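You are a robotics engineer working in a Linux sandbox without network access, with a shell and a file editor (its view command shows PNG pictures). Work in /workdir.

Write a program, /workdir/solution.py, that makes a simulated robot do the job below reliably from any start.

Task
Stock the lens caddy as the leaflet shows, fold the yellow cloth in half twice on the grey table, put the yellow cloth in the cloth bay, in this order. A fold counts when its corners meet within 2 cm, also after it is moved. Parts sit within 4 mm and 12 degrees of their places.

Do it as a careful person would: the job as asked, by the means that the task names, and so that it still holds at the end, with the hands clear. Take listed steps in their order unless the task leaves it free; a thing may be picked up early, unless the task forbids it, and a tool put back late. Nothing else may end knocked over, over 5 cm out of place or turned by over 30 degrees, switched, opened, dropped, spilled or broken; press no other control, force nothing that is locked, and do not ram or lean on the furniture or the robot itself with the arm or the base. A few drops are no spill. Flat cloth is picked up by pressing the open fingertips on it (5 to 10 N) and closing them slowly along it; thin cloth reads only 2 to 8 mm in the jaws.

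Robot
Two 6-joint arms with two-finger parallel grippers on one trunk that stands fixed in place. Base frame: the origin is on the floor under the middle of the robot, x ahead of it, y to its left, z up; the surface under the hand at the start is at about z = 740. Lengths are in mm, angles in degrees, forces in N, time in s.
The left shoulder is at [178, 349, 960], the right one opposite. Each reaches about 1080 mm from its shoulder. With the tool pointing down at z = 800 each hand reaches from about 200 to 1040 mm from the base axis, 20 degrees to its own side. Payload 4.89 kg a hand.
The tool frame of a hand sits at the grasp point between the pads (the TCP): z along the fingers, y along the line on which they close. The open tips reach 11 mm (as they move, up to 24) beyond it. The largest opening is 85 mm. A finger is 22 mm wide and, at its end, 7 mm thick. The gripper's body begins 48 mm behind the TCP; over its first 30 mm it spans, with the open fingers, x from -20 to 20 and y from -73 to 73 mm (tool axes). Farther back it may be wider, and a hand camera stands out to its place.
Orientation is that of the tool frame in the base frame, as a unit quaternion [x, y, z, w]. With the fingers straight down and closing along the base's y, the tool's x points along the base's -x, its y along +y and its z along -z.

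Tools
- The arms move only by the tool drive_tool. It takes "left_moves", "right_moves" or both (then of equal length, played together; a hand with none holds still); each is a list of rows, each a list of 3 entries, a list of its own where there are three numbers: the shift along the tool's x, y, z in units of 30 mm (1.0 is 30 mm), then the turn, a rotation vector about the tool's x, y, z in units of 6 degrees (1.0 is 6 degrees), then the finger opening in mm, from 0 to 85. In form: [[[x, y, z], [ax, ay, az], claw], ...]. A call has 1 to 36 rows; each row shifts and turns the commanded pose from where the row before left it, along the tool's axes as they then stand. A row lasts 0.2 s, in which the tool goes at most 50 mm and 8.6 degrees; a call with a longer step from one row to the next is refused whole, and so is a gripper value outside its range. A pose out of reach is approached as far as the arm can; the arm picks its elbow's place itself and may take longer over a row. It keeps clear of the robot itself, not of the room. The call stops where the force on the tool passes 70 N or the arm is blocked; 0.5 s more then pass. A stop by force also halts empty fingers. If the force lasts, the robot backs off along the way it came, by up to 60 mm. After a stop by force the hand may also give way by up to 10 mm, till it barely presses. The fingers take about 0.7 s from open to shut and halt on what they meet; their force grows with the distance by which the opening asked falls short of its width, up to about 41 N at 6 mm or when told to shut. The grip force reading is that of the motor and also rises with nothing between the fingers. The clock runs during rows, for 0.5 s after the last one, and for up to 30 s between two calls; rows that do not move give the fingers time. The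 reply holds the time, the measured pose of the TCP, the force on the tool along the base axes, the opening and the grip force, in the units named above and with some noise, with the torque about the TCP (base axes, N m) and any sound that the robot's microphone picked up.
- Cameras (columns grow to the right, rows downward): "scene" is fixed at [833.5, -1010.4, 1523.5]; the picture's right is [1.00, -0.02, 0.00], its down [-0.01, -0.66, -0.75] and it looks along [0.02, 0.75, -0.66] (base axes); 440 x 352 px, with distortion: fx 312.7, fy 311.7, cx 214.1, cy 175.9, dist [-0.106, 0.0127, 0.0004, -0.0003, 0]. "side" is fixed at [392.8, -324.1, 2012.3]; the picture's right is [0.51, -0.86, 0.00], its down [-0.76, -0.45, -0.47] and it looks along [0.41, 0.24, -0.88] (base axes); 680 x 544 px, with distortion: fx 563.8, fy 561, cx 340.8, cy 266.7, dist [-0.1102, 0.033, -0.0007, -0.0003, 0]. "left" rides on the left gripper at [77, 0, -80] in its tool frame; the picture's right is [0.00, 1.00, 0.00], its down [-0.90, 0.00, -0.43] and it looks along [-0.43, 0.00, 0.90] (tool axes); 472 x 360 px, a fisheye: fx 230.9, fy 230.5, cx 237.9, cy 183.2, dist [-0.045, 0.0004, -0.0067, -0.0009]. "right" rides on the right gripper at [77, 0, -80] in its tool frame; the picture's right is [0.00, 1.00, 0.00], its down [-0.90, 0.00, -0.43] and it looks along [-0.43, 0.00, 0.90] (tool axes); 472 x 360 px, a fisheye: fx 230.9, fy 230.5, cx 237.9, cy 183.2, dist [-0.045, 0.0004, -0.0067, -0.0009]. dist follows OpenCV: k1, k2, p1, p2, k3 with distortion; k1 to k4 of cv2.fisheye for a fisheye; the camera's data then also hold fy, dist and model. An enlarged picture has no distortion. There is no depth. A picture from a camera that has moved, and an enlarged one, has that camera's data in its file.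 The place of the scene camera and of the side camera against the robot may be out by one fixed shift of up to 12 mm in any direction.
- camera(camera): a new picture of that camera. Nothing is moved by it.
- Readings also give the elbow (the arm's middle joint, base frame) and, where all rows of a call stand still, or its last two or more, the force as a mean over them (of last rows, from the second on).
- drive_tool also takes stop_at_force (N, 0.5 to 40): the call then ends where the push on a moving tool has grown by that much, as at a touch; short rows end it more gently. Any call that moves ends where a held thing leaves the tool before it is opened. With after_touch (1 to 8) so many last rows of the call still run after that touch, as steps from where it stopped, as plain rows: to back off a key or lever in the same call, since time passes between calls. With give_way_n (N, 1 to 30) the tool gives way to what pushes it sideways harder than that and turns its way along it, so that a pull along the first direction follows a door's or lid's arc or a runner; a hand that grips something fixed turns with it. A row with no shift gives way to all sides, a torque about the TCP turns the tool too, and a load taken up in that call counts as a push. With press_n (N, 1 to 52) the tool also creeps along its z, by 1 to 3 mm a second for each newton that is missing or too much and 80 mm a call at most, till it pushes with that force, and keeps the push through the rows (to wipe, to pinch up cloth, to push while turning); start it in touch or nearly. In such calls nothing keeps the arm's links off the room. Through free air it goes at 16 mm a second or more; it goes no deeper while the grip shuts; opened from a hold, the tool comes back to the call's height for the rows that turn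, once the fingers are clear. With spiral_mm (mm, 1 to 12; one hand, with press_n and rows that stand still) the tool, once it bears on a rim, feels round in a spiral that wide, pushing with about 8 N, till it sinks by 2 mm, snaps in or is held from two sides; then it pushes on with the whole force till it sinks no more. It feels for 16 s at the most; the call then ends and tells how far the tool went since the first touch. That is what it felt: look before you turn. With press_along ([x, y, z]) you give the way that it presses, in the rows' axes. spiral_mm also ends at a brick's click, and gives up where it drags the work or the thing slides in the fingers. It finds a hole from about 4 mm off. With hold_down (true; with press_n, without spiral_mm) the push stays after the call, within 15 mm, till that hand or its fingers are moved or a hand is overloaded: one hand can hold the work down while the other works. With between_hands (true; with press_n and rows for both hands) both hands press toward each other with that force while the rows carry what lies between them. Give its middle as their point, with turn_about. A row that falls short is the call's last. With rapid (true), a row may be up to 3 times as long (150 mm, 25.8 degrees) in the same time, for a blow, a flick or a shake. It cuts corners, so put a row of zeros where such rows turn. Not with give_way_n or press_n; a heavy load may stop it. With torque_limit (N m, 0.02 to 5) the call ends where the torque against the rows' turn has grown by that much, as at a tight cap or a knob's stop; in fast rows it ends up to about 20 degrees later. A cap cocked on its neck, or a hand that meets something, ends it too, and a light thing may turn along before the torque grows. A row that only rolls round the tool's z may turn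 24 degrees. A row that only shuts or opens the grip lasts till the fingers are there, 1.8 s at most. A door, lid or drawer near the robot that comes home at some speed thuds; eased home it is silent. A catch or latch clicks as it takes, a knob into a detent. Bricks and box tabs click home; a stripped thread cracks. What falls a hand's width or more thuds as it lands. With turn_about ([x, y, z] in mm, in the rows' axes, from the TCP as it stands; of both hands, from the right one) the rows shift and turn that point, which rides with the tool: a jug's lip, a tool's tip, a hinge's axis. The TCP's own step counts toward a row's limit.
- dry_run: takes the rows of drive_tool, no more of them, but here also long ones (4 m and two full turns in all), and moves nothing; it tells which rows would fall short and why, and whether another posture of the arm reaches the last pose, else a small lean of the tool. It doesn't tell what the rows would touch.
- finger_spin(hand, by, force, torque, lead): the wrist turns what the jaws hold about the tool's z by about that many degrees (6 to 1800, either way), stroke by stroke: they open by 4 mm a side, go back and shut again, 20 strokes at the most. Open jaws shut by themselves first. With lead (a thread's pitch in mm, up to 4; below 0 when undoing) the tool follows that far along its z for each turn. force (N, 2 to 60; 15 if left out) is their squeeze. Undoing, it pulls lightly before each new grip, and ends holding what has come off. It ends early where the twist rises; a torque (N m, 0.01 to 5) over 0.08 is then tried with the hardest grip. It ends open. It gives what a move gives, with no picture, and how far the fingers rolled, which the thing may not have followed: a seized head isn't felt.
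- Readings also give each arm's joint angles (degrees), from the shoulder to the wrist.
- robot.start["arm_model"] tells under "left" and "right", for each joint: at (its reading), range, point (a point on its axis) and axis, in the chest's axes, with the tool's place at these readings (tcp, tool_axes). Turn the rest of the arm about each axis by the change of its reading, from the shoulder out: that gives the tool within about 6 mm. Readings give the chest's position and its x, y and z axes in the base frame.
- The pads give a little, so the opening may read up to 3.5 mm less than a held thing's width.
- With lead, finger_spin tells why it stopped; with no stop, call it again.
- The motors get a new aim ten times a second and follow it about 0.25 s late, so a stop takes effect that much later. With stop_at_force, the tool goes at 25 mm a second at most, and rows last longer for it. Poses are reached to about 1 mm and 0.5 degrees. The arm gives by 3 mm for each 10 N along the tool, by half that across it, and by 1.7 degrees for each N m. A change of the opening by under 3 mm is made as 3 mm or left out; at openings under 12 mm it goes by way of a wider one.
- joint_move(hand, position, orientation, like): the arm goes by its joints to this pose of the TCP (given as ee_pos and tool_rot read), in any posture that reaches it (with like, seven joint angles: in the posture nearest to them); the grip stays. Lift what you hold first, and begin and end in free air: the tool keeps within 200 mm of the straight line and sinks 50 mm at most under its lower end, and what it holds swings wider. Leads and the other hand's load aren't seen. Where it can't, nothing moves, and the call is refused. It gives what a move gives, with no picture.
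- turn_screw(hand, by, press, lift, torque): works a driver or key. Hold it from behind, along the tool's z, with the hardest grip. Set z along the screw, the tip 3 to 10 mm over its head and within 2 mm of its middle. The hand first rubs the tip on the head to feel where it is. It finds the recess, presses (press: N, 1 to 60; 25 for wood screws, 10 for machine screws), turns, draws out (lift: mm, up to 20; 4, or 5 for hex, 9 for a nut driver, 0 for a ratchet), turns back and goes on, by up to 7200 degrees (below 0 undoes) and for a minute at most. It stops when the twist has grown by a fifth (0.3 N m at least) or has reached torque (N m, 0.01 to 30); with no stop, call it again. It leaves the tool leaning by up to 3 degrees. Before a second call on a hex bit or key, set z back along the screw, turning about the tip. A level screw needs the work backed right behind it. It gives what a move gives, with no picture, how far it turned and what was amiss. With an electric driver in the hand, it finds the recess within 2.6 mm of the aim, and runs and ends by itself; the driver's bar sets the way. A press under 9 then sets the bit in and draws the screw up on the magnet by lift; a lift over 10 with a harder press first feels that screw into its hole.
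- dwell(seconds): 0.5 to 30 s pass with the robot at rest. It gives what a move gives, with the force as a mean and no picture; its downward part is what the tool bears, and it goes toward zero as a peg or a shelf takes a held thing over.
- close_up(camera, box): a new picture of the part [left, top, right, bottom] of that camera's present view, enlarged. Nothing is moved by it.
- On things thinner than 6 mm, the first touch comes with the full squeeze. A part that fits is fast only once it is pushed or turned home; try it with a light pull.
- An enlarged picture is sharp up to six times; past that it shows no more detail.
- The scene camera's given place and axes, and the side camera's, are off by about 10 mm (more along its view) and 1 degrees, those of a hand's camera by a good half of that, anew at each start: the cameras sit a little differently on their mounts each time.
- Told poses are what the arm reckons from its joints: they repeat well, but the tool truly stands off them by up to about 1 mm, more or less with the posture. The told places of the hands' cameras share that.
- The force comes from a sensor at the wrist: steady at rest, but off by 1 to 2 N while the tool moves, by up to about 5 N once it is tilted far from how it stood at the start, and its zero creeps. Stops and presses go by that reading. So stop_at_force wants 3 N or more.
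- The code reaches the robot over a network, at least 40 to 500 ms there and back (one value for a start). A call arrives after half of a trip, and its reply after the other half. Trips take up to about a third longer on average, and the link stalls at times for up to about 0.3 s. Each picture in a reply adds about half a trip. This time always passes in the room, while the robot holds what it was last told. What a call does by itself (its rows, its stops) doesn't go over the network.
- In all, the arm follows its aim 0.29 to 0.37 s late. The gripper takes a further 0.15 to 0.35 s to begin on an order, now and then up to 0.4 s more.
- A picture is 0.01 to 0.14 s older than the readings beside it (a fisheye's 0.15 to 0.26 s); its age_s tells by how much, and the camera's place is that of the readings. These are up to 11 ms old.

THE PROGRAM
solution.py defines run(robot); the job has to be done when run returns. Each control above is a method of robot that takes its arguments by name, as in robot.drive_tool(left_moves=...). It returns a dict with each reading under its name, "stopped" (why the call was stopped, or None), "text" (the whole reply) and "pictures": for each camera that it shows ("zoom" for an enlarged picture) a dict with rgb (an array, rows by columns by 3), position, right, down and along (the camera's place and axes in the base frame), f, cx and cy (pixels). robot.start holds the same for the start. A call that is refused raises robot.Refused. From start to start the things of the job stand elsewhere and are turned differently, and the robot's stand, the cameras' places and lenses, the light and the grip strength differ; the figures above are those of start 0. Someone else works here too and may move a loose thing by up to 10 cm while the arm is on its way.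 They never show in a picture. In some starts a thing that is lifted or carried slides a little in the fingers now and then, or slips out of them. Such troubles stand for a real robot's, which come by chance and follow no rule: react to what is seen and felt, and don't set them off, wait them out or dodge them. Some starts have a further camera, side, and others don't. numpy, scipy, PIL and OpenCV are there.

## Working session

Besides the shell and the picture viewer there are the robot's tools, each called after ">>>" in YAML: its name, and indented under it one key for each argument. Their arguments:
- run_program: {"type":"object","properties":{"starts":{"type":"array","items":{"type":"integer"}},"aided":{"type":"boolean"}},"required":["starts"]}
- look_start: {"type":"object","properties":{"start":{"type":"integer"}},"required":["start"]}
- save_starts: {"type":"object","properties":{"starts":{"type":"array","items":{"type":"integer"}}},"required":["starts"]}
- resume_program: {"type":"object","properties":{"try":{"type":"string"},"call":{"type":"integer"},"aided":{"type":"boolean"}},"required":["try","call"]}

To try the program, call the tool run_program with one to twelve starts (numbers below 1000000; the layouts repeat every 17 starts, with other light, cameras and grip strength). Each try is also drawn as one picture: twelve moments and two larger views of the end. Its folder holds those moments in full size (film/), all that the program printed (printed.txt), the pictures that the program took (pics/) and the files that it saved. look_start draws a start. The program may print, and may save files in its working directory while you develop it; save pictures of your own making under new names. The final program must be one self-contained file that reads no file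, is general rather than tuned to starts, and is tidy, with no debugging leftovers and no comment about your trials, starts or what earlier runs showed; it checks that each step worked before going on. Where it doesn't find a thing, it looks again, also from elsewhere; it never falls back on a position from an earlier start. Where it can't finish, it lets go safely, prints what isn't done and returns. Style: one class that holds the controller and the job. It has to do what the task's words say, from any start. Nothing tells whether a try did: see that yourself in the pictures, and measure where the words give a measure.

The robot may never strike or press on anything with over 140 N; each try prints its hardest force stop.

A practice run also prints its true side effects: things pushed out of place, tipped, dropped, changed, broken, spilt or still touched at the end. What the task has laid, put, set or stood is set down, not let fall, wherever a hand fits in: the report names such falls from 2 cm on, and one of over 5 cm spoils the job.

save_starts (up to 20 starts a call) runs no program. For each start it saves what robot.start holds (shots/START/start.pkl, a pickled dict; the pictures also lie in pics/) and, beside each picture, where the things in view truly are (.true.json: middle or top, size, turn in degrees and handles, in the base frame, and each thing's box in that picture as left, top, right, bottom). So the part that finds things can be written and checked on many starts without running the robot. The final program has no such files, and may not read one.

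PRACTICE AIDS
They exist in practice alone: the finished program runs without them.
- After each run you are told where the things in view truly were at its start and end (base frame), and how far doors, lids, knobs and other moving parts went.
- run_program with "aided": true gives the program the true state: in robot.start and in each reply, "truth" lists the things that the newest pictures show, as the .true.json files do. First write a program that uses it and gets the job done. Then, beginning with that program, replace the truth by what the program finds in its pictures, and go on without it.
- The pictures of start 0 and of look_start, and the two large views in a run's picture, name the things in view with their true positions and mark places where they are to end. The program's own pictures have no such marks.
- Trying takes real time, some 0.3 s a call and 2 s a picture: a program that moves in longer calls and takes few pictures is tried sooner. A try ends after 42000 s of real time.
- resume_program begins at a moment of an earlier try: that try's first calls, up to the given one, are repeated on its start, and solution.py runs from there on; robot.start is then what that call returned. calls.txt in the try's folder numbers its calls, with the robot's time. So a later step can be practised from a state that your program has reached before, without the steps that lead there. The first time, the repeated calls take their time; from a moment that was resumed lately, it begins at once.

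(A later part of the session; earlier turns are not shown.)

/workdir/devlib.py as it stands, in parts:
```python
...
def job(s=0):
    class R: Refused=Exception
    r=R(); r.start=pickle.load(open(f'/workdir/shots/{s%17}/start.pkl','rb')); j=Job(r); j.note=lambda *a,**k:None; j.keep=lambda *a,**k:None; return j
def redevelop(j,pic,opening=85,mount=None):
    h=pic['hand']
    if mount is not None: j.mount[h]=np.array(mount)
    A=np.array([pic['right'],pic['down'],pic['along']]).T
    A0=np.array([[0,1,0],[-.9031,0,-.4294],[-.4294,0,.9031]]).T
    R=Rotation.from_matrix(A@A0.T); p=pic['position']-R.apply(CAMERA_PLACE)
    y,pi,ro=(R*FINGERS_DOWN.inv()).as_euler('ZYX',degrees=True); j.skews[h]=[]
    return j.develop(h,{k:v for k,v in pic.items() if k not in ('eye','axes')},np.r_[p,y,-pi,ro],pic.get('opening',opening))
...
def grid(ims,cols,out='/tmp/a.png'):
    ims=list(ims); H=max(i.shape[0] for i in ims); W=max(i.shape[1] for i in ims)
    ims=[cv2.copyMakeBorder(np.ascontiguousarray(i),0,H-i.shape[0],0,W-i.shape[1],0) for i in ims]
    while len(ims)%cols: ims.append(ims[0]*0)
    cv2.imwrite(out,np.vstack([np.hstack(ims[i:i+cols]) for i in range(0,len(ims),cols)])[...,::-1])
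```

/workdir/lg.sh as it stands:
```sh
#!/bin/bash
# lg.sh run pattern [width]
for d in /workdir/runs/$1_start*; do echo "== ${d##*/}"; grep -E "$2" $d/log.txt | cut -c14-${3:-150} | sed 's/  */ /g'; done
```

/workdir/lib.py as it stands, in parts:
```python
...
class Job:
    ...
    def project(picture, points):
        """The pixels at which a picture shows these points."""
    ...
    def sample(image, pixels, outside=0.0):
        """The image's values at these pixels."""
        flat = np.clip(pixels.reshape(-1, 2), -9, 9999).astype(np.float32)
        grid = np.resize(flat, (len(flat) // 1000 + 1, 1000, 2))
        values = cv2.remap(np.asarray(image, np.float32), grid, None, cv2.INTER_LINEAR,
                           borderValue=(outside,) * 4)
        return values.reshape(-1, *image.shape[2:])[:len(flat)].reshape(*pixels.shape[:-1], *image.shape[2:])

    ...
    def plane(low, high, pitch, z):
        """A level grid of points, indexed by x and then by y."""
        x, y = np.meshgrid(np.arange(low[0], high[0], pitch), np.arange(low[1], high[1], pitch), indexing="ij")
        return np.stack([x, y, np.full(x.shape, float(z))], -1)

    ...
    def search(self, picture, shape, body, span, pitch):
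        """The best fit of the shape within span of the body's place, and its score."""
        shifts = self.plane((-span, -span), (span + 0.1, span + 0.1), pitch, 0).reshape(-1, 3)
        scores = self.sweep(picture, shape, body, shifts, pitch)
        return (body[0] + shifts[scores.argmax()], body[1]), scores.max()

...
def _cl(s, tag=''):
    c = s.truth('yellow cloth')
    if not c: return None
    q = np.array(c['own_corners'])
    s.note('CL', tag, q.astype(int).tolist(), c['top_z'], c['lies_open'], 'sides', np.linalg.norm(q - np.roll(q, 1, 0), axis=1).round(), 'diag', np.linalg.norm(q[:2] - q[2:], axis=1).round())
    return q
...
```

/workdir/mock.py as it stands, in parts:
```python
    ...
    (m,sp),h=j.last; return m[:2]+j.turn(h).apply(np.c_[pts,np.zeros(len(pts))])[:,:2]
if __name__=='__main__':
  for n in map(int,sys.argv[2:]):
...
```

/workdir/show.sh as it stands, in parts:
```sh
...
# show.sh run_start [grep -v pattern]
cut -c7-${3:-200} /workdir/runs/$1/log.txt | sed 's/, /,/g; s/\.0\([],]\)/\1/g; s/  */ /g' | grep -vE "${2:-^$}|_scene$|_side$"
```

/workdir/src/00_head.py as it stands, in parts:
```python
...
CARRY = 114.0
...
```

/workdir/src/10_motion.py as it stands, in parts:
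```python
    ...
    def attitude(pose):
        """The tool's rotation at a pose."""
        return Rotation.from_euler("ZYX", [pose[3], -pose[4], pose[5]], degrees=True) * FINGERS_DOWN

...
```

>>> run_program:
  starts: [1,2,8,10,16,4,0,14,13,7]
  aided: true

```text
start 1: the program ran to its end; ended at 361 s after 139 calls; force stops 0; side effects: none; picture: runs/014_start1/film.png
truly, at the start (base frame, mm): lens caddy middle [747.0, 116.0, 754.0], turned -105.0 degrees; spare lens middle [621.0, 337.0, 761.0], turned -152.0 degrees; air blower middle [508.0, 126.0, 789.0], turned -51.0 degrees; wipes tin middle [744.0, 332.0, 768.0], turned -39.0 degrees; lens fluid bottle middle [516.0, 258.0, 780.0], turned 106.0 degrees; swab tube middle [533.0, 204.0, 778.0], turned -127.0 degrees; lens brush middle [687.0, 280.0, 778.0], turned 57.0 degrees; inspection torch middle [868.0, 274.0, 777.0], turned -145.0 degrees; yellow cloth middle [609.0, -263.0, 754.0], its own corners [[617.0, -139.0, 742.0], [644.0, -228.0, 741.0], [660.0, -372.0, 741.0], [596.0, -252.0, 778.0]], 21% lying open; grey table top [699.0, -155.0, 740.0], turned -90.0 degrees; cloth bay top [813.0, 98.0, 744.0], turned -105.0 degrees
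truly, at the end (base frame, mm): lens caddy middle [747.0, 116.0, 754.0], turned -105.0 degrees; spare lens middle [621.0, 337.0, 761.0], turned -152.0 degrees; air blower middle [508.0, 126.0, 789.0], turned -51.0 degrees; wipes tin middle [744.0, 332.0, 768.0], turned -39.0 degrees; lens fluid bottle middle [516.0, 258.0, 780.0], turned 106.0 degrees; swab tube middle [533.0, 204.0, 778.0], turned -127.0 degrees; lens brush middle [687.0, 280.0, 778.0], turned 57.0 degrees; inspection torch middle [868.0, 274.0, 777.0], turned -145.0 degrees; yellow cloth middle [543.0, -4.0, 749.0], its own corners [[471.0, 103.0, 741.0], [510.0, -98.0, 741.0], [496.0, -112.0, 748.0], [453.0, 45.0, 741.0]], 38% lying open; grey table top [699.0, -155.0, 740.0], turned -90.0 degrees; cloth bay top [813.0, 98.0, 744.0], turned -105.0 degrees

start 2: the program ran to its end; ended at 462 s after 192 calls; force stops 0; side effects: none; picture: runs/014_start2/film.png
truly, at the start (base frame, mm): lens caddy middle [814.0, 152.0, 754.0], turned -91.0 degrees; spare lens middle [566.0, 1.0, 761.0], turned -147.0 degrees; air blower middle [735.0, -4.0, 789.0], turned 119.0 degrees; wipes tin middle [647.0, 381.0, 768.0], turned -11.0 degrees; lens fluid bottle middle [581.0, 194.0, 780.0], turned -120.0 degrees; swab tube middle [595.0, 300.0, 778.0], turned -64.0 degrees; lens brush middle [785.0, 368.0, 778.0], turned -169.0 degrees; inspection torch middle [861.0, 303.0, 777.0], turned -105.0 degrees; yellow cloth middle [665.0, -258.0, 756.0], its own corners [[654.0, -147.0, 743.0], [656.0, -233.0, 741.0], [717.0, -368.0, 743.0], [676.0, -225.0, 764.0]], 25% lying open; grey table top [749.0, -155.0, 740.0], turned -90.0 degrees; cloth bay top [883.0, 150.0, 744.0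], turned -91.0 degrees; leaflet middle [893.0, -525.0, 873.0], turned -90.0 degrees
truly, at the end (base frame, mm): lens caddy middle [814.0, 152.0, 754.0], turned -91.0 degrees; spare lens middle [566.0, 1.0, 761.0], turned -147.0 degrees; air blower middle [735.0, -4.0, 789.0], turned 119.0 degrees; wipes tin middle [647.0, 381.0, 768.0], turned -11.0 degrees; lens fluid bottle middle [581.0, 194.0, 780.0], turned -120.0 degrees; swab tube middle [595.0, 300.0, 778.0], turned -64.0 degrees; lens brush middle [785.0, 368.0, 778.0], turned -169.0 degrees; inspection torch middle [861.0, 303.0, 777.0], turned -105.0 degrees; yellow cloth middle [632.0, -190.0, 743.0], its own corners [[538.0, -300.0, 741.0], [522.0, -109.0, 741.0], [709.0, -101.0, 744.0], [749.0, -316.0, 744.0]], 75% lying open; grey table top [749.0, -155.0, 740.0], turned -90.0 degrees; cloth bay top [883.0, 150.0, 744.0], turned -91.0 degrees; leaflet middle [893.0, -525.0, 873.0], turned -90.0 degrees

start 8: the program ran to its end; ended at 461 s after 191 calls; force stops 0; side effects: none; picture: runs/014_start8/film.png
truly, at the start (base frame, mm): lens caddy middle [745.0, 207.0, 754.0], turned -112.0 degrees; spare lens middle [653.0, 470.0, 761.0], turned 121.0 degrees; air blower middle [486.0, 166.0, 789.0], turned -125.0 degrees; wipes tin middle [543.0, 401.0, 768.0], turned 8.0 degrees; lens fluid bottle middle [775.0, 454.0, 780.0], turned 23.0 degrees; swab tube middle [502.0, 342.0, 778.0], turned 29.0 degrees; lens brush middle [866.0, 416.0, 778.0], turned -115.0 degrees; inspection torch middle [492.0, 289.0, 777.0], turned 46.0 degrees; yellow cloth middle [603.0, -133.0, 758.0], its own corners [[613.0, -10.0, 742.0], [615.0, -103.0, 741.0], [648.0, -240.0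, 741.0], [520.0, -163.0, 741.0]], 25% lying open; grey table top [699.0, -55.0, 740.0], turned -90.0 degrees; cloth bay top [809.0, 181.0, 744.0], turned -112.0 degrees; leaflet middle [843.0, -425.0, 873.0], turned -90.0 degrees
truly, at the end (base frame, mm): lens caddy middle [745.0, 207.0, 754.0], turned -112.0 degrees; spare lens middle [653.0, 470.0, 761.0], turned 121.0 degrees; air blower middle [486.0, 166.0, 789.0], turned -125.0 degrees; wipes tin middle [543.0, 401.0, 768.0], turned 8.0 degrees; lens fluid bottle middle [775.0, 454.0, 780.0], turned 23.0 degrees; swab tube middle [502.0, 342.0, 778.0], turned 29.0 degrees; lens brush middle [866.0, 416.0, 778.0], turned -115.0 degrees; inspection torch middle [492.0, 289.0, 777.0], turned 46.0 degrees; yellow cloth middle [731.0, -76.0, 746.0], its own corners [[695.0, 56.0, 742.0], [706.0, -156.0, 741.0], [683.0, -135.0, 761.0], [662.0, -7.0, 741.0]], 41% lying open; grey table top [699.0, -55.0, 740.0], turned -90.0 degrees; cloth bay top [809.0, 181.0, 744.0], turned -112.0 degrees; leaflet middle [843.0, -425.0, 873.0], turned -90.0 degrees

start 10: the program ran to its end; ended at 394 s after 157 calls; force stops 0; side effects: none; picture: runs/014_start10/film.png
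truly, at the start (base frame, mm): lens caddy middle [810.0, 168.0, 754.0], turned -91.0 degrees; spare lens middle [570.0, -39.0, 761.0], turned -64.0 degrees; air blower middle [569.0, 117.0, 789.0], turned 112.0 degrees; wipes tin middle [643.0, 316.0, 768.0], turned -83.0 degrees; lens fluid bottle middle [573.0, 295.0, 780.0], turned -93.0 degrees; swab tube middle [794.0, 305.0, 778.0], turned -14.0 degrees; lens brush middle [850.0, 316.0, 778.0], turned -38.0 degrees; inspection torch middle [705.0, 337.0, 777.0], turned 134.0 degrees; yellow cloth middle [666.0, -228.0, 755.0], its own corners [[668.0, -102.0, 741.0], [694.0, -197.0, 741.0], [715.0, -318.0, 741.0], [608.0, -253.0, 767.0]], 23% lying open; grey table top [749.0, -155.0, 740.0], turned -90.0 degrees; cloth bay top [879.0, 166.0, 744.0], turned -91.0 degrees
truly, at the end (base frame, mm): lens caddy middle [810.0, 168.0, 754.0], turned -91.0 degrees; spare lens middle [570.0, -39.0, 761.0], turned -64.0 degrees; air blower middle [569.0, 117.0, 789.0], turned 112.0 degrees; wipes tin middle [643.0, 316.0, 768.0], turned -83.0 degrees; lens fluid bottle middle [573.0, 295.0, 780.0], turned -93.0 degrees; swab tube middle [794.0, 305.0, 778.0], turned -14.0 degrees; lens brush middle [850.0, 316.0, 778.0], turned -38.0 degrees; inspection torch middle [705.0, 337.0, 777.0], turned 134.0 degrees; yellow cloth middle [596.0, -183.0, 749.0], its own corners [[538.0, -111.0, 741.0], [501.0, -181.0, 746.0], [591.0, -173.0, 741.0], [585.0, -117.0, 741.0]], 28% lying open; grey table top [749.0, -155.0, 740.0], turned -90.0 degrees; cloth bay top [879.0, 166.0, 744.0], turned -91.0 degrees

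start 16: the program ran to its end; ended at 492 s after 174 calls; force stops 0; side effects: none; picture: runs/014_start16/film.png
truly, at the start (base frame, mm): lens caddy middle [754.0, 225.0, 754.0], turned -79.0 degrees; spare lens middle [754.0, 0.0, 761.0], turned -90.0 degrees; air blower middle [630.0, 28.0, 789.0], turned 76.0 degrees; wipes tin middle [539.0, 305.0, 768.0], turned 178.0 degrees; lens fluid bottle middle [583.0, 388.0, 780.0], turned -85.0 degrees; swab tube middle [848.0, 399.0, 778.0], turned 71.0 degrees; lens brush middle [676.0, 447.0, 778.0], turned 105.0 degrees; inspection torch middle [772.0, 377.0, 777.0], turned 88.0 degrees; yellow cloth middle [655.0, -180.0, 756.0], its own corners [[628.0, -82.0, 741.0], [621.0, -166.0, 741.0], [731.0, -279.0, 741.0], [585.0, -177.0, 741.0]], 29% lying open; grey table top [749.0, -105.0, 740.0], turned -90.0 degrees; cloth bay top [822.0, 239.0, 744.0], turned -79.0 degrees
truly, at the end (base frame, mm): lens caddy middle [754.0, 225.0, 754.0], turned -79.0 degrees; spare lens middle [754.0, 0.0, 761.0], turned -90.0 degrees; air blower middle [628.0, -45.0, 760.0], turned -175.0 degrees; wipes tin middle [539.0, 305.0, 768.0], turned 178.0 degrees; lens fluid bottle middle [583.0, 388.0, 780.0], turned -85.0 degrees; swab tube middle [848.0, 399.0, 778.0], turned 71.0 degrees; lens brush middle [676.0, 447.0, 778.0], turned 105.0 degrees; inspection torch middle [772.0, 377.0, 777.0], turned 88.0 degrees; yellow cloth middle [763.0, -199.0, 744.0], its own corners [[791.0, -54.0, 741.0], [767.0, -131.0, 747.0], [705.0, -350.0, 745.0], [682.0, -200.0, 743.0]], 59% lying open; grey table top [749.0, -105.0, 740.0], turned -90.0 degrees; cloth bay top [822.0, 239.0, 744.0], turned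 -79.0 degrees; leaflet middle [893.0, -475.0, 873.0], turned -90.0 degrees

start 4: the program ran to its end; ended at 459 s after 163 calls; force stops 0; side effects: none; picture: runs/014_start4/film.png
truly, at the start (base frame, mm): lens caddy middle [705.0, 203.0, 754.0], turned -89.0 degrees; spare lens middle [494.0, 17.0, 761.0], turned -1.0 degrees; air blower middle [477.0, 405.0, 789.0], turned 8.0 degrees; wipes tin middle [457.0, 327.0, 768.0], turned 104.0 degrees; lens fluid bottle middle [596.0, -21.0, 780.0], turned 26.0 degrees; swab tube middle [589.0, 65.0, 778.0], turned 51.0 degrees; lens brush middle [448.0, 172.0, 778.0], turned -138.0 degrees; inspection torch middle [513.0, 321.0, 777.0], turned -152.0 degrees; yellow cloth middle [551.0, -170.0, 754.0], its own corners [[542.0, -52.0, 743.0], [558.0, -146.0, 741.0], [599.0, -256.0, 741.0], [588.0, -156.0, 741.0]], 30% lying open; grey table top [649.0, -105.0, 740.0], turned -90.0 degrees; cloth bay top [774.0, 203.0, 744.0], turned -89.0 degrees; leaflet middle [793.0, -475.0, 873.0], turned -90.0 degrees
truly, at the end (base frame, mm): lens caddy middle [705.0, 203.0, 754.0], turned -89.0 degrees; spare lens middle [494.0, 17.0, 761.0], turned -1.0 degrees; air blower middle [477.0, 405.0, 789.0], turned 8.0 degrees; wipes tin middle [457.0, 327.0, 768.0], turned 104.0 degrees; lens fluid bottle middle [596.0, -21.0, 780.0], turned 26.0 degrees; swab tube middle [589.0, 65.0, 778.0], turned 51.0 degrees; lens brush middle [448.0, 172.0, 778.0], turned -138.0 degrees; inspection torch middle [513.0, 321.0, 777.0], turned -152.0 degrees; yellow cloth middle [517.0, -241.0, 750.0], its own corners [[531.0, -260.0, 741.0], [544.0, -78.0, 741.0], [499.0, -205.0, 745.0], [520.0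, -357.0, 741.0]], 50% lying open; grey table top [649.0, -105.0, 740.0], turned -90.0 degrees; cloth bay top [774.0, 203.0, 744.0], turned -89.0 degrees; leaflet middle [793.0, -475.0, 873.0], turned -90.0 degrees

start 0: the program ran to its end; ended at 497 s after 188 calls; force stops 0; side effects: none; picture: runs/014_start0/film.png
truly, at the start (base frame, mm): lens caddy middle [888.0, 132.0, 754.0], turned -106.0 degrees; spare lens middle [679.0, 311.0, 761.0], turned 109.0 degrees; air blower middle [642.0, 235.0, 789.0], turned 8.0 degrees; wipes tin middle [851.0, 449.0, 768.0], turned 130.0 degrees; lens fluid bottle middle [952.0, 482.0, 780.0], turned 16.0 degrees; swab tube middle [1010.0, 310.0, 778.0], turned 74.0 degrees; lens brush middle [784.0, 340.0, 778.0], turned 14.0 degrees; inspection torch middle [857.0, 318.0, 777.0], turned 77.0 degrees; yellow cloth middle [820.0, -127.0, 756.0], its own corners [[799.0, -12.0, 742.0], [812.0, -98.0, 741.0], [911.0, -201.0, 741.0], [759.0, -139.0, 741.0]], 26% lying open; grey table top [849.0, -55.0, 740.0], turned -90.0 degrees; cloth bay top [955.0, 113.0, 744.0], turned -106.0 degrees
truly, at the end (base frame, mm): lens caddy middle [888.0, 132.0, 754.0], turned -106.0 degrees; spare lens middle [679.0, 311.0, 761.0], turned 109.0 degrees; air blower middle [642.0, 235.0, 789.0], turned 8.0 degrees; wipes tin middle [851.0, 449.0, 768.0], turned 130.0 degrees; lens fluid bottle middle [952.0, 482.0, 780.0], turned 16.0 degrees; swab tube middle [1010.0, 310.0, 778.0], turned 74.0 degrees; lens brush middle [784.0, 340.0, 778.0], turned 14.0 degrees; inspection torch middle [857.0, 318.0, 777.0], turned 77.0 degrees; yellow cloth middle [803.0, -111.0, 744.0], its own corners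 [[817.0, -255.0, 742.0], [933.0, -95.0, 740.0], [754.0, 24.0, 741.0], [649.0, -149.0, 741.0]], 72% lying open; grey table top [849.0, -55.0, 740.0], turned -90.0 degrees; cloth bay top [955.0, 113.0, 744.0], turned -106.0 degrees; leaflet middle [990.0, -433.0, 873.0], turned -91.0 degrees

start 14: the program ran to its end; ended at 353 s after 139 calls; force stops 0; side effects: none; picture: runs/014_start14/film.png
truly, at the start (base frame, mm): lens caddy middle [804.0, 162.0, 754.0], turned -87.0 degrees; spare lens middle [812.0, -44.0, 761.0], turned -108.0 degrees; air blower middle [720.0, 374.0, 789.0], turned 106.0 degrees; wipes tin middle [624.0, 15.0, 768.0], turned -72.0 degrees; lens fluid bottle middle [725.0, 303.0, 780.0], turned 89.0 degrees; swab tube middle [870.0, 364.0, 778.0], turned 82.0 degrees; lens brush middle [971.0, 359.0, 778.0], turned -106.0 degrees; inspection torch middle [601.0, 266.0, 777.0], turned -4.0 degrees; yellow cloth middle [731.0, -234.0, 753.0], its own corners [[719.0, -114.0, 742.0], [738.0, -202.0, 741.0], [779.0, -333.0, 741.0], [797.0, -212.0, 742.0]], 31% lying open; grey table top [799.0, -155.0, 740.0], turned -90.0 degrees; cloth bay top [873.0, 166.0, 744.0], turned -87.0 degrees
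truly, at the end (base frame, mm): lens caddy middle [804.0, 162.0, 754.0], turned -87.0 degrees; spare lens middle [812.0, -44.0, 761.0], turned -108.0 degrees; air blower middle [720.0, 374.0, 789.0], turned 106.0 degrees; wipes tin middle [624.0, 15.0, 768.0], turned -72.0 degrees; lens fluid bottle middle [725.0, 303.0, 780.0], turned 89.0 degrees; swab tube middle [870.0, 364.0, 778.0], turned 82.0 degrees; lens brush middle [971.0, 359.0, 778.0], turned -106.0 degrees; inspection torch middle [601.0, 266.0, 777.0], turned -4.0 degrees; yellow cloth middle [638.0, -66.0, 751.0], its own corners [[533.0, 19.0, 747.0], [632.0, -69.0, 751.0], [599.0, -128.0, 745.0], [622.0, -140.0, 741.0]], 31% lying open; grey table top [799.0, -155.0, 740.0], turned -90.0 degrees; cloth bay top [873.0, 166.0, 744.0], turned -87.0 degrees

start 13: the program ran to its end; ended at 505 s after 176 calls; force stops 0; side effects: none; picture: runs/014_start13/film.png
truly, at the start (base frame, mm): lens caddy middle [849.0, 214.0, 754.0], turned -86.0 degrees; spare lens middle [620.0, 156.0, 761.0], turned -5.0 degrees; air blower middle [842.0, 9.0, 789.0], turned 160.0 degrees; wipes tin middle [877.0, 406.0, 768.0], turned -119.0 degrees; lens fluid bottle middle [691.0, -8.0, 780.0], turned -122.0 degrees; swab tube middle [812.0, 375.0, 778.0], turned 122.0 degrees; lens brush middle [603.0, 360.0, 778.0], turned 131.0 degrees; inspection torch middle [570.0, 284.0, 777.0], turned 117.0 degrees; yellow cloth middle [721.0, -200.0, 753.0], its own corners [[715.0, -86.0, 742.0], [739.0, -167.0, 741.0], [782.0, -283.0, 741.0], [691.0, -196.0, 769.0]], 23% lying open; grey table top [799.0, -105.0, 740.0], turned -90.0 degrees; cloth bay top [918.0, 220.0, 744.0],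 turned -86.0 degrees; leaflet middle [943.0, -475.0, 873.0], turned -90.0 degrees
truly, at the end (base frame, mm): lens caddy middle [849.0, 214.0, 754.0], turned -86.0 degrees; spare lens middle [620.0, 156.0, 761.0], turned -5.0 degrees; air blower middle [851.0, 8.0, 789.0], turned 161.0 degrees; wipes tin middle [877.0, 406.0, 768.0], turned -119.0 degrees; lens fluid bottle middle [743.0, -1.0, 756.0], turned -86.0 degrees; swab tube middle [812.0, 375.0, 778.0], turned 122.0 degrees; lens brush middle [603.0, 360.0, 778.0], turned 131.0 degrees; inspection torch middle [570.0, 284.0, 777.0], turned 117.0 degrees; yellow cloth middle [634.0, -307.0, 753.0], its own corners [[710.0, -267.0, 741.0], [665.0, -394.0, 749.0], [713.0, -285.0, 742.0], [630.0, -277.0, 741.0]], 28% lying open; grey table top [799.0, -105.0, 740.0], turned -90.0 degrees; cloth bay top [918.0, 220.0, 744.0], turned -86.0 degrees; leaflet middle [943.0, -475.0, 873.0], turned -90.0 degrees

start 7: the program ran to its end; ended at 420 s after 160 calls; force stops 0; side effects: none; picture: runs/014_start7/film.png
truly, at the start (base frame, mm): lens caddy middle [692.0, 111.0, 754.0], turned -92.0 degrees; spare lens middle [551.0, -91.0, 761.0], turned 45.0 degrees; air blower middle [458.0, 265.0, 789.0], turned -65.0 degrees; wipes tin middle [638.0, 314.0, 768.0], turned 55.0 degrees; lens fluid bottle middle [461.0, 137.0, 780.0], turned -122.0 degrees; swab tube middle [527.0, 275.0, 778.0], turned -165.0 degrees; lens brush middle [764.0, 288.0, 778.0], turned -108.0 degrees; inspection torch middle [660.0, -79.0, 777.0], turned -178.0 degrees; yellow cloth middle [564.0, -240.0, 756.0], its own corners [[543.0, -126.0, 741.0], [549.0, -217.0, 741.0], [615.0, -322.0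, 741.0], [656.0, -252.0, 741.0]], 29% lying open; grey table top [649.0, -205.0, 740.0], turned -90.0 degrees; cloth bay top [761.0, 109.0, 744.0], turned -92.0 degrees
truly, at the end (base frame, mm): lens caddy middle [692.0, 111.0, 754.0], turned -92.0 degrees; spare lens middle [551.0, -90.0, 761.0], turned 44.0 degrees; air blower middle [458.0, 265.0, 789.0], turned -65.0 degrees; wipes tin middle [638.0, 314.0, 768.0], turned 55.0 degrees; lens fluid bottle middle [461.0, 137.0, 780.0], turned -122.0 degrees; swab tube middle [527.0, 275.0, 778.0], turned -165.0 degrees; lens brush middle [764.0, 288.0, 778.0], turned -108.0 degrees; inspection torch middle [746.0, -112.0, 750.0], turned -95.0 degrees; yellow cloth middle [501.0, -226.0, 747.0], its own corners [[424.0, -216.0, 742.0], [477.0, -137.0, 741.0], [439.0, -139.0, 744.0], [454.0, -216.0, 753.0]], 30% lying open; grey table top [649.0, -205.0, 740.0], turned -90.0 degrees; cloth bay top [761.0, 109.0, 744.0], turned -92.0 degrees; leaflet middle [793.0, -575.0, 873.0], turned -90.0 degrees
```

```bash
cd /workdir; ./lg.sh 014 'STATE|FOLD|FLAT|RECT|UNFIN|CRASH|SHORT|NO ST|LOWER' 200 | sed -E 's/\[\[.*\]\]//' | cut -c1-120 | awk '{printf "%s\n",$0}' | grep -v RECT | head -130
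```

```text
== 014_start0
c38 CL STATE 0  787.00 0.26 sides [133.0,87.0,143.0,164.0] diag [220.0,67.0]
c55 CL STATE 1  777.00 0.30 sides [235.0,194.0,104.0,71.0] diag [287.0,41.0]
c76 CL STATE 2  771.00 0.39 sides [234.0,224.0,117.0,93.0] diag [314.0,104.0]
c92 CL STATE 3  768.00 0.34 sides [190.0,161.0,142.0,116.0] diag [299.0,57.0]
c108 CL STATE 4  763.00 0.32 sides [20.0,21.0,171.0,189.0] diag [171.0,36.0]
c129 CL STATE 5  762.00 0.33 sides [37.0,47.0,205.0,184.0] diag [192.0,24.0]
c150 CL STATE 6  760.00 0.56 sides [147.0,235.0,221.0,163.0] diag [308.0,152.0]
c171 CL STATE 7  765.00 0.58 sides [132.0,205.0,219.0,169.0] diag [297.0,174.0]
== 014_start1
c38 CL STATE 0  779.00 0.21 sides [120.0,93.0,145.0,141.0] diag [237.0,65.0]
c54 CL STATE 1  776.00 0.37 sides [118.0,59.0,123.0,202.0] diag [181.0,121.0]
c75 CL STATE 2  773.00 0.42 sides [112.0,145.0,244.0,206.0] diag [193.0,43.0]
c96 CL STATE 3  753.00 0.89 sides [247.0,237.0,245.0,241.0] diag [354.0,331.0]
c96 FLAT
c117 CL FOLD1  763.00 0.50 sides [251.0,11.0,251.0,49.0] diag [251.0,253.0]
c138 CL FOLD2  777.00 0.38 sides [61.0,205.0,21.0,163.0] diag [217.0,154.0]
== 014_start10
c38 CL STATE 0  792.00 0.23 sides [165.0,98.0,123.0,128.0] diag [221.0,106.0]
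c54 CL STATE 1  773.00 0.35 sides [191.0,51.0,227.0,88.0] diag [277.0,141.0]
c70 CL STATE 2  767.00 0.35 sides [191.0,121.0,191.0,123.0] diag [306.0,94.0]
c93 CL STATE 3  760.00 0.53 sides [242.0,174.0,247.0,119.0] diag [327.0,129.0]
c114 CL STATE 4  762.00 0.83 sides [250.0,222.0,191.0,202.0] diag [330.0,277.0]
c114 FLAT
c135 CL FOLD1  757.00 0.48 sides [249.0,49.0,199.0,18.0] diag [247.0,200.0]
c156 CL FOLD2  774.00 0.28 sides [47.0,79.0,90.0,56.0] diag [82.0,106.0]
== 014_start13
c38 CL STATE 0  783.00 0.23 sides [116.0,84.0,124.0,129.0] diag [208.0,63.0]
c54 CL STATE 1  784.00 0.40 sides [241.0,128.0,184.0,135.0] diag [308.0,120.0]
c70 CL STATE 2  779.00 0.40 sides [119.0,103.0,234.0,217.0] diag [314.0,35.0]
c86 CL STATE 3  775.00 0.40 sides [125.0,118.0,218.0,207.0] diag [309.0,28.0]
c99 LOWERING [542.9,-293.3,1042.1] [717.0,-190.0,740.0]
c110 CL STATE 4  779.00 0.25 sides [35.0,6.0,131.0,157.0] diag [137.0,39.0]
c131 CL STATE 5  777.00 0.36 sides [68.0,187.0,164.0,141.0] diag [179.0,121.0]
c147 CL STATE 6  787.00 0.25 sides [84.0,162.0,105.0,117.0] diag [129.0,102.0]
c163 CL STATE 7  773.00 0.37 sides [41.0,135.0,107.0,200.0] diag [193.0,123.0]
== 014_start14
c38 CL STATE 0  782.00 0.31 sides [125.0,90.0,137.0,122.0] diag [227.0,60.0]
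c54 CL STATE 1  778.00 0.35 sides [178.0,144.0,136.0,99.0] diag [258.0,39.0]
c75 CL STATE 2  763.00 0.52 sides [205.0,248.0,177.0,119.0] diag [300.0,89.0]
c96 CL STATE 3  765.00 0.85 sides [223.0,228.0,235.0,225.0] diag [337.0,306.0]
c96 FLAT
c117 CL FOLD1  758.00 0.51 sides [41.0,255.0,30.0,227.0] diag [268.0,215.0]
c138 CL FOLD2  776.00 0.31 sides [182.0,133.0,68.0,26.0] diag [161.0,72.0]
== 014_start16
c38 CL STATE 0  793.00 0.29 sides [104.0,84.0,158.0,178.0] diag [222.0,38.0]
c54 CL STATE 1  777.00 0.38 sides [98.0,149.0,135.0,184.0] diag [254.0,58.0]
c70 CL STATE 2  769.00 0.40 sides [52.0,134.0,140.0,166.0] diag [186.0,84.0]
c86 CL STATE 3  771.00 0.35 sides [141.0,119.0,131.0,85.0] diag [224.0,64.0]
c107 CL STATE 4  781.00 0.56 sides [170.0,105.0,153.0,128.0] diag [250.0,71.0]
c128 CL STATE 5  784.00 0.59 sides [205.0,129.0,181.0,145.0] diag [304.0,82.0]
c149 CL STATE 6  769.00 0.59 sides [183.0,80.0,228.0,163.0] diag [307.0,108.0]
c171 CL STATE 7  761.00 0.59 sides [182.0,81.0,228.0,152.0] diag [308.0,110.0]
c174 SHORT 239.15 [600.4,-75.4,945.2,-79.2,0.2,-0.0] [796.8,-63.8,809.2,-87.6,0.0,0.0] time_s: 491.6
== 014_start2
c38 CL STATE 0  789.00 0.25 sides [84.0,86.0,148.0,150.0] diag [230.0,32.0]
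c54 CL STATE 1  774.00 0.32 sides [169.0,152.0,158.0,99.0] diag [268.0,85.0]
c75 CL STATE 2  767.00 0.43 sides [207.0,168.0,247.0,150.0] diag [289.0,101.0]
c91 CL STATE 3  769.00 0.54 sides [168.0,155.0,186.0,166.0] diag [44.0,312.0]
c112 CL STATE 4  762.00 0.75 sides [246.0,219.0,193.0,167.0] diag [247.0,323.0]
c133 CL STATE 5  770.00 0.69 sides [231.0,178.0,211.0,153.0] diag [243.0,304.0]
c154 CL STATE 6  763.00 0.78 sides [235.0,184.0,192.0,189.0] diag [251.0,311.0]
c175 CL STATE 7  765.00 0.76 sides [233.0,192.0,188.0,214.0] diag [281.0,302.0]
== 014_start4
c38 CL STATE 0  787.00 0.30 sides [114.0,95.0,117.0,101.0] diag [212.0,32.0]
c54 CL STATE 1  771.00 0.42 sides [160.0,126.0,139.0,108.0] diag [262.0,34.0]
c70 CL STATE 2  770.00 0.34 sides [166.0,204.0,74.0,112.0] diag [277.0,38.0]
c86 CL STATE 3  774.00 0.33 sides [121.0,120.0,154.0,119.0] diag [237.0,55.0]
c102 CL STATE 4  778.00 0.31 sides [26.0,46.0,227.0,195.0] diag [205.0,54.0]
c118 CL STATE 5  767.00 0.31 sides [25.0,50.0,237.0,206.0] diag [209.0,61.0]
c134 CL STATE 6  779.00 0.43 sides [175.0,134.0,228.0,149.0] diag [240.0,91.0]
c150 CL STATE 7  768.00 0.53 sides [104.0,175.0,154.0,125.0] diag [62.0,272.0]
== 014_start7
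c38 CL STATE 0  788.00 0.29 sides [169.0,91.0,124.0,81.0] diag [209.0,113.0]
c54 CL STATE 1  774.00 0.34 sides [153.0,101.0,74.0,163.0] diag [33.0,234.0]
c75 CL STATE 2  777.00 0.58 sides [171.0,62.0,183.0,188.0] diag [146.0,232.0]
c96 CL STATE 3  764.00 0.72 sides [103.0,222.0,227.0,192.0] diag [237.0,277.0]
c117 CL STATE 4  761.00 0.84 sides [214.0,239.0,226.0,218.0] diag [341.0,291.0]
c117 FLAT
c138 CL FOLD1  766.00 0.49 sides [215.0,45.0,252.0,52.0] diag [261.0,212.0]
c159 CL FOLD2  766.00 0.30 sides [32.0,95.0,38.0,79.0] diag [78.0,83.0]
== 014_start8
c38 CL STATE 0  791.00 0.25 sides [179.0,93.0,141.0,149.0] diag [233.0,112.0]
c54 CL STATE 1  764.00 0.69 sides [230.0,105.0,170.0,164.0] diag [126.0,316.0]
c75 CL STATE 2  762.00 0.72 sides [203.0,108.0,247.0,245.0] diag [227.0,305.0]
c96 CL STATE 3  760.00 0.77 sides [248.0,169.0,245.0,207.0] diag [297.0,321.0]
c117 CL STATE 4  762.00 0.83 sides [247.0,168.0,254.0,205.0] diag [306.0,318.0]
c138 CL STATE 5  764.00 0.73 sides [243.0,116.0,252.0,184.0] diag [266.0,307.0]
c149 LOWERING [619.7,-28.1,1039.9] [617.0,-20.0,740.0]
c158 CL STATE 6  784.00 0.19 sides [92.0,44.0,59.0,42.0] diag [52.0,94.0]
c174 CL STATE 7  784.00 0.39 sides [79.0,189.0,36.0,119.0] diag [158.0,155.0]
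```

```bash
cd /workdir && cat > seq.py <<'E'
from devlib import *
import re,os
def load(f):
    d=pickle.load(open(f,'rb')); j=job(0)
    p=d['p']; eye,axes=p['eye'],p['axes']; p=redevelop(j,p); p['eye'],p['axes']=eye,axes
    return j,p,d['t']
def tiles(d,T=250,size=400,sel=None):
    log=open(d+'/log.txt').read(); out=[]
    fs=sorted(glob.glob(d+'/k*_cloth.pkl'))
    parts=re.split(r'CL (?:STATE|FOLD|CARRY)',log)[1:]
    for i,f in enumerate(fs):
        if sel and not sel(i,len(fs)): continue
        j,p,t=load(f); mid=np.r_[t['centre'][:2],742.]
        g=j.plane(mid-size/2,mid+size/2,size/T,742.); im=np.clip(j.sample(p['tone'],j.project(p,g))*175,0,255).astype(np.uint8).copy()
        P=lambda q:tuple(int(round(v)) for v in ((np.array(q[:2])-g[0,0,:2])*T/size)[::-1])
        for k,q in enumerate(t['own_corners']): cv2.circle(im,P(q),2,(255,0,0),-1); cv2.putText(im,'abcd'[k],P(np.array(q)+[-3,3,0]),0,.4,(200,0,0),1,cv2.LINE_AA)
        if i<len(parts):
            m=re.search(r'pinched (.*)',parts[i])
            if m:
                for h,pose,w in re.findall(r'(left|right) (\[\S*\]) \S* (\S+)',m.group(1)):
                    pose=np.array(eval(pose)); R=j.attitude(pose)
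                    for sg in (1,-1): cv2.line(im,P(pose[:3]+R.apply([11,sg*20,23])),P(pose[:3]+R.apply([-11,sg*20,23])),(0,0,255) if h=='left' else (0,130,0),2)
                    cv2.putText(im,w[:3],P(pose[:3]+[6,-14,0]),0,.38,(0,0,0),1,cv2.LINE_AA)
            m=re.search(r'stretched (\d+)',parts[i])
            if m: cv2.putText(im,'s'+m.group(1),(3,T-5),0,.45,(0,0,160),1,cv2.LINE_AA)
        cv2.putText(im,'%s.%d'%(d.split('start')[-1],i),(3,13),0,.45,(0,0,200),1,cv2.LINE_AA); out.append(im)
    return out
if __name__=='__main__':
    run,cols=sys.argv[1],int(sys.argv[2]); ims=[]
    for s in sys.argv[3:]:
        t=tiles(f'runs/{run}_start{s}')[:cols]; ims+=t+[t[0]*0]*(cols-len(t))
    grid(ims,cols)
E
python3 seq.py 014 8 1 10 14 7 2 8
```

```text
(no output)
```

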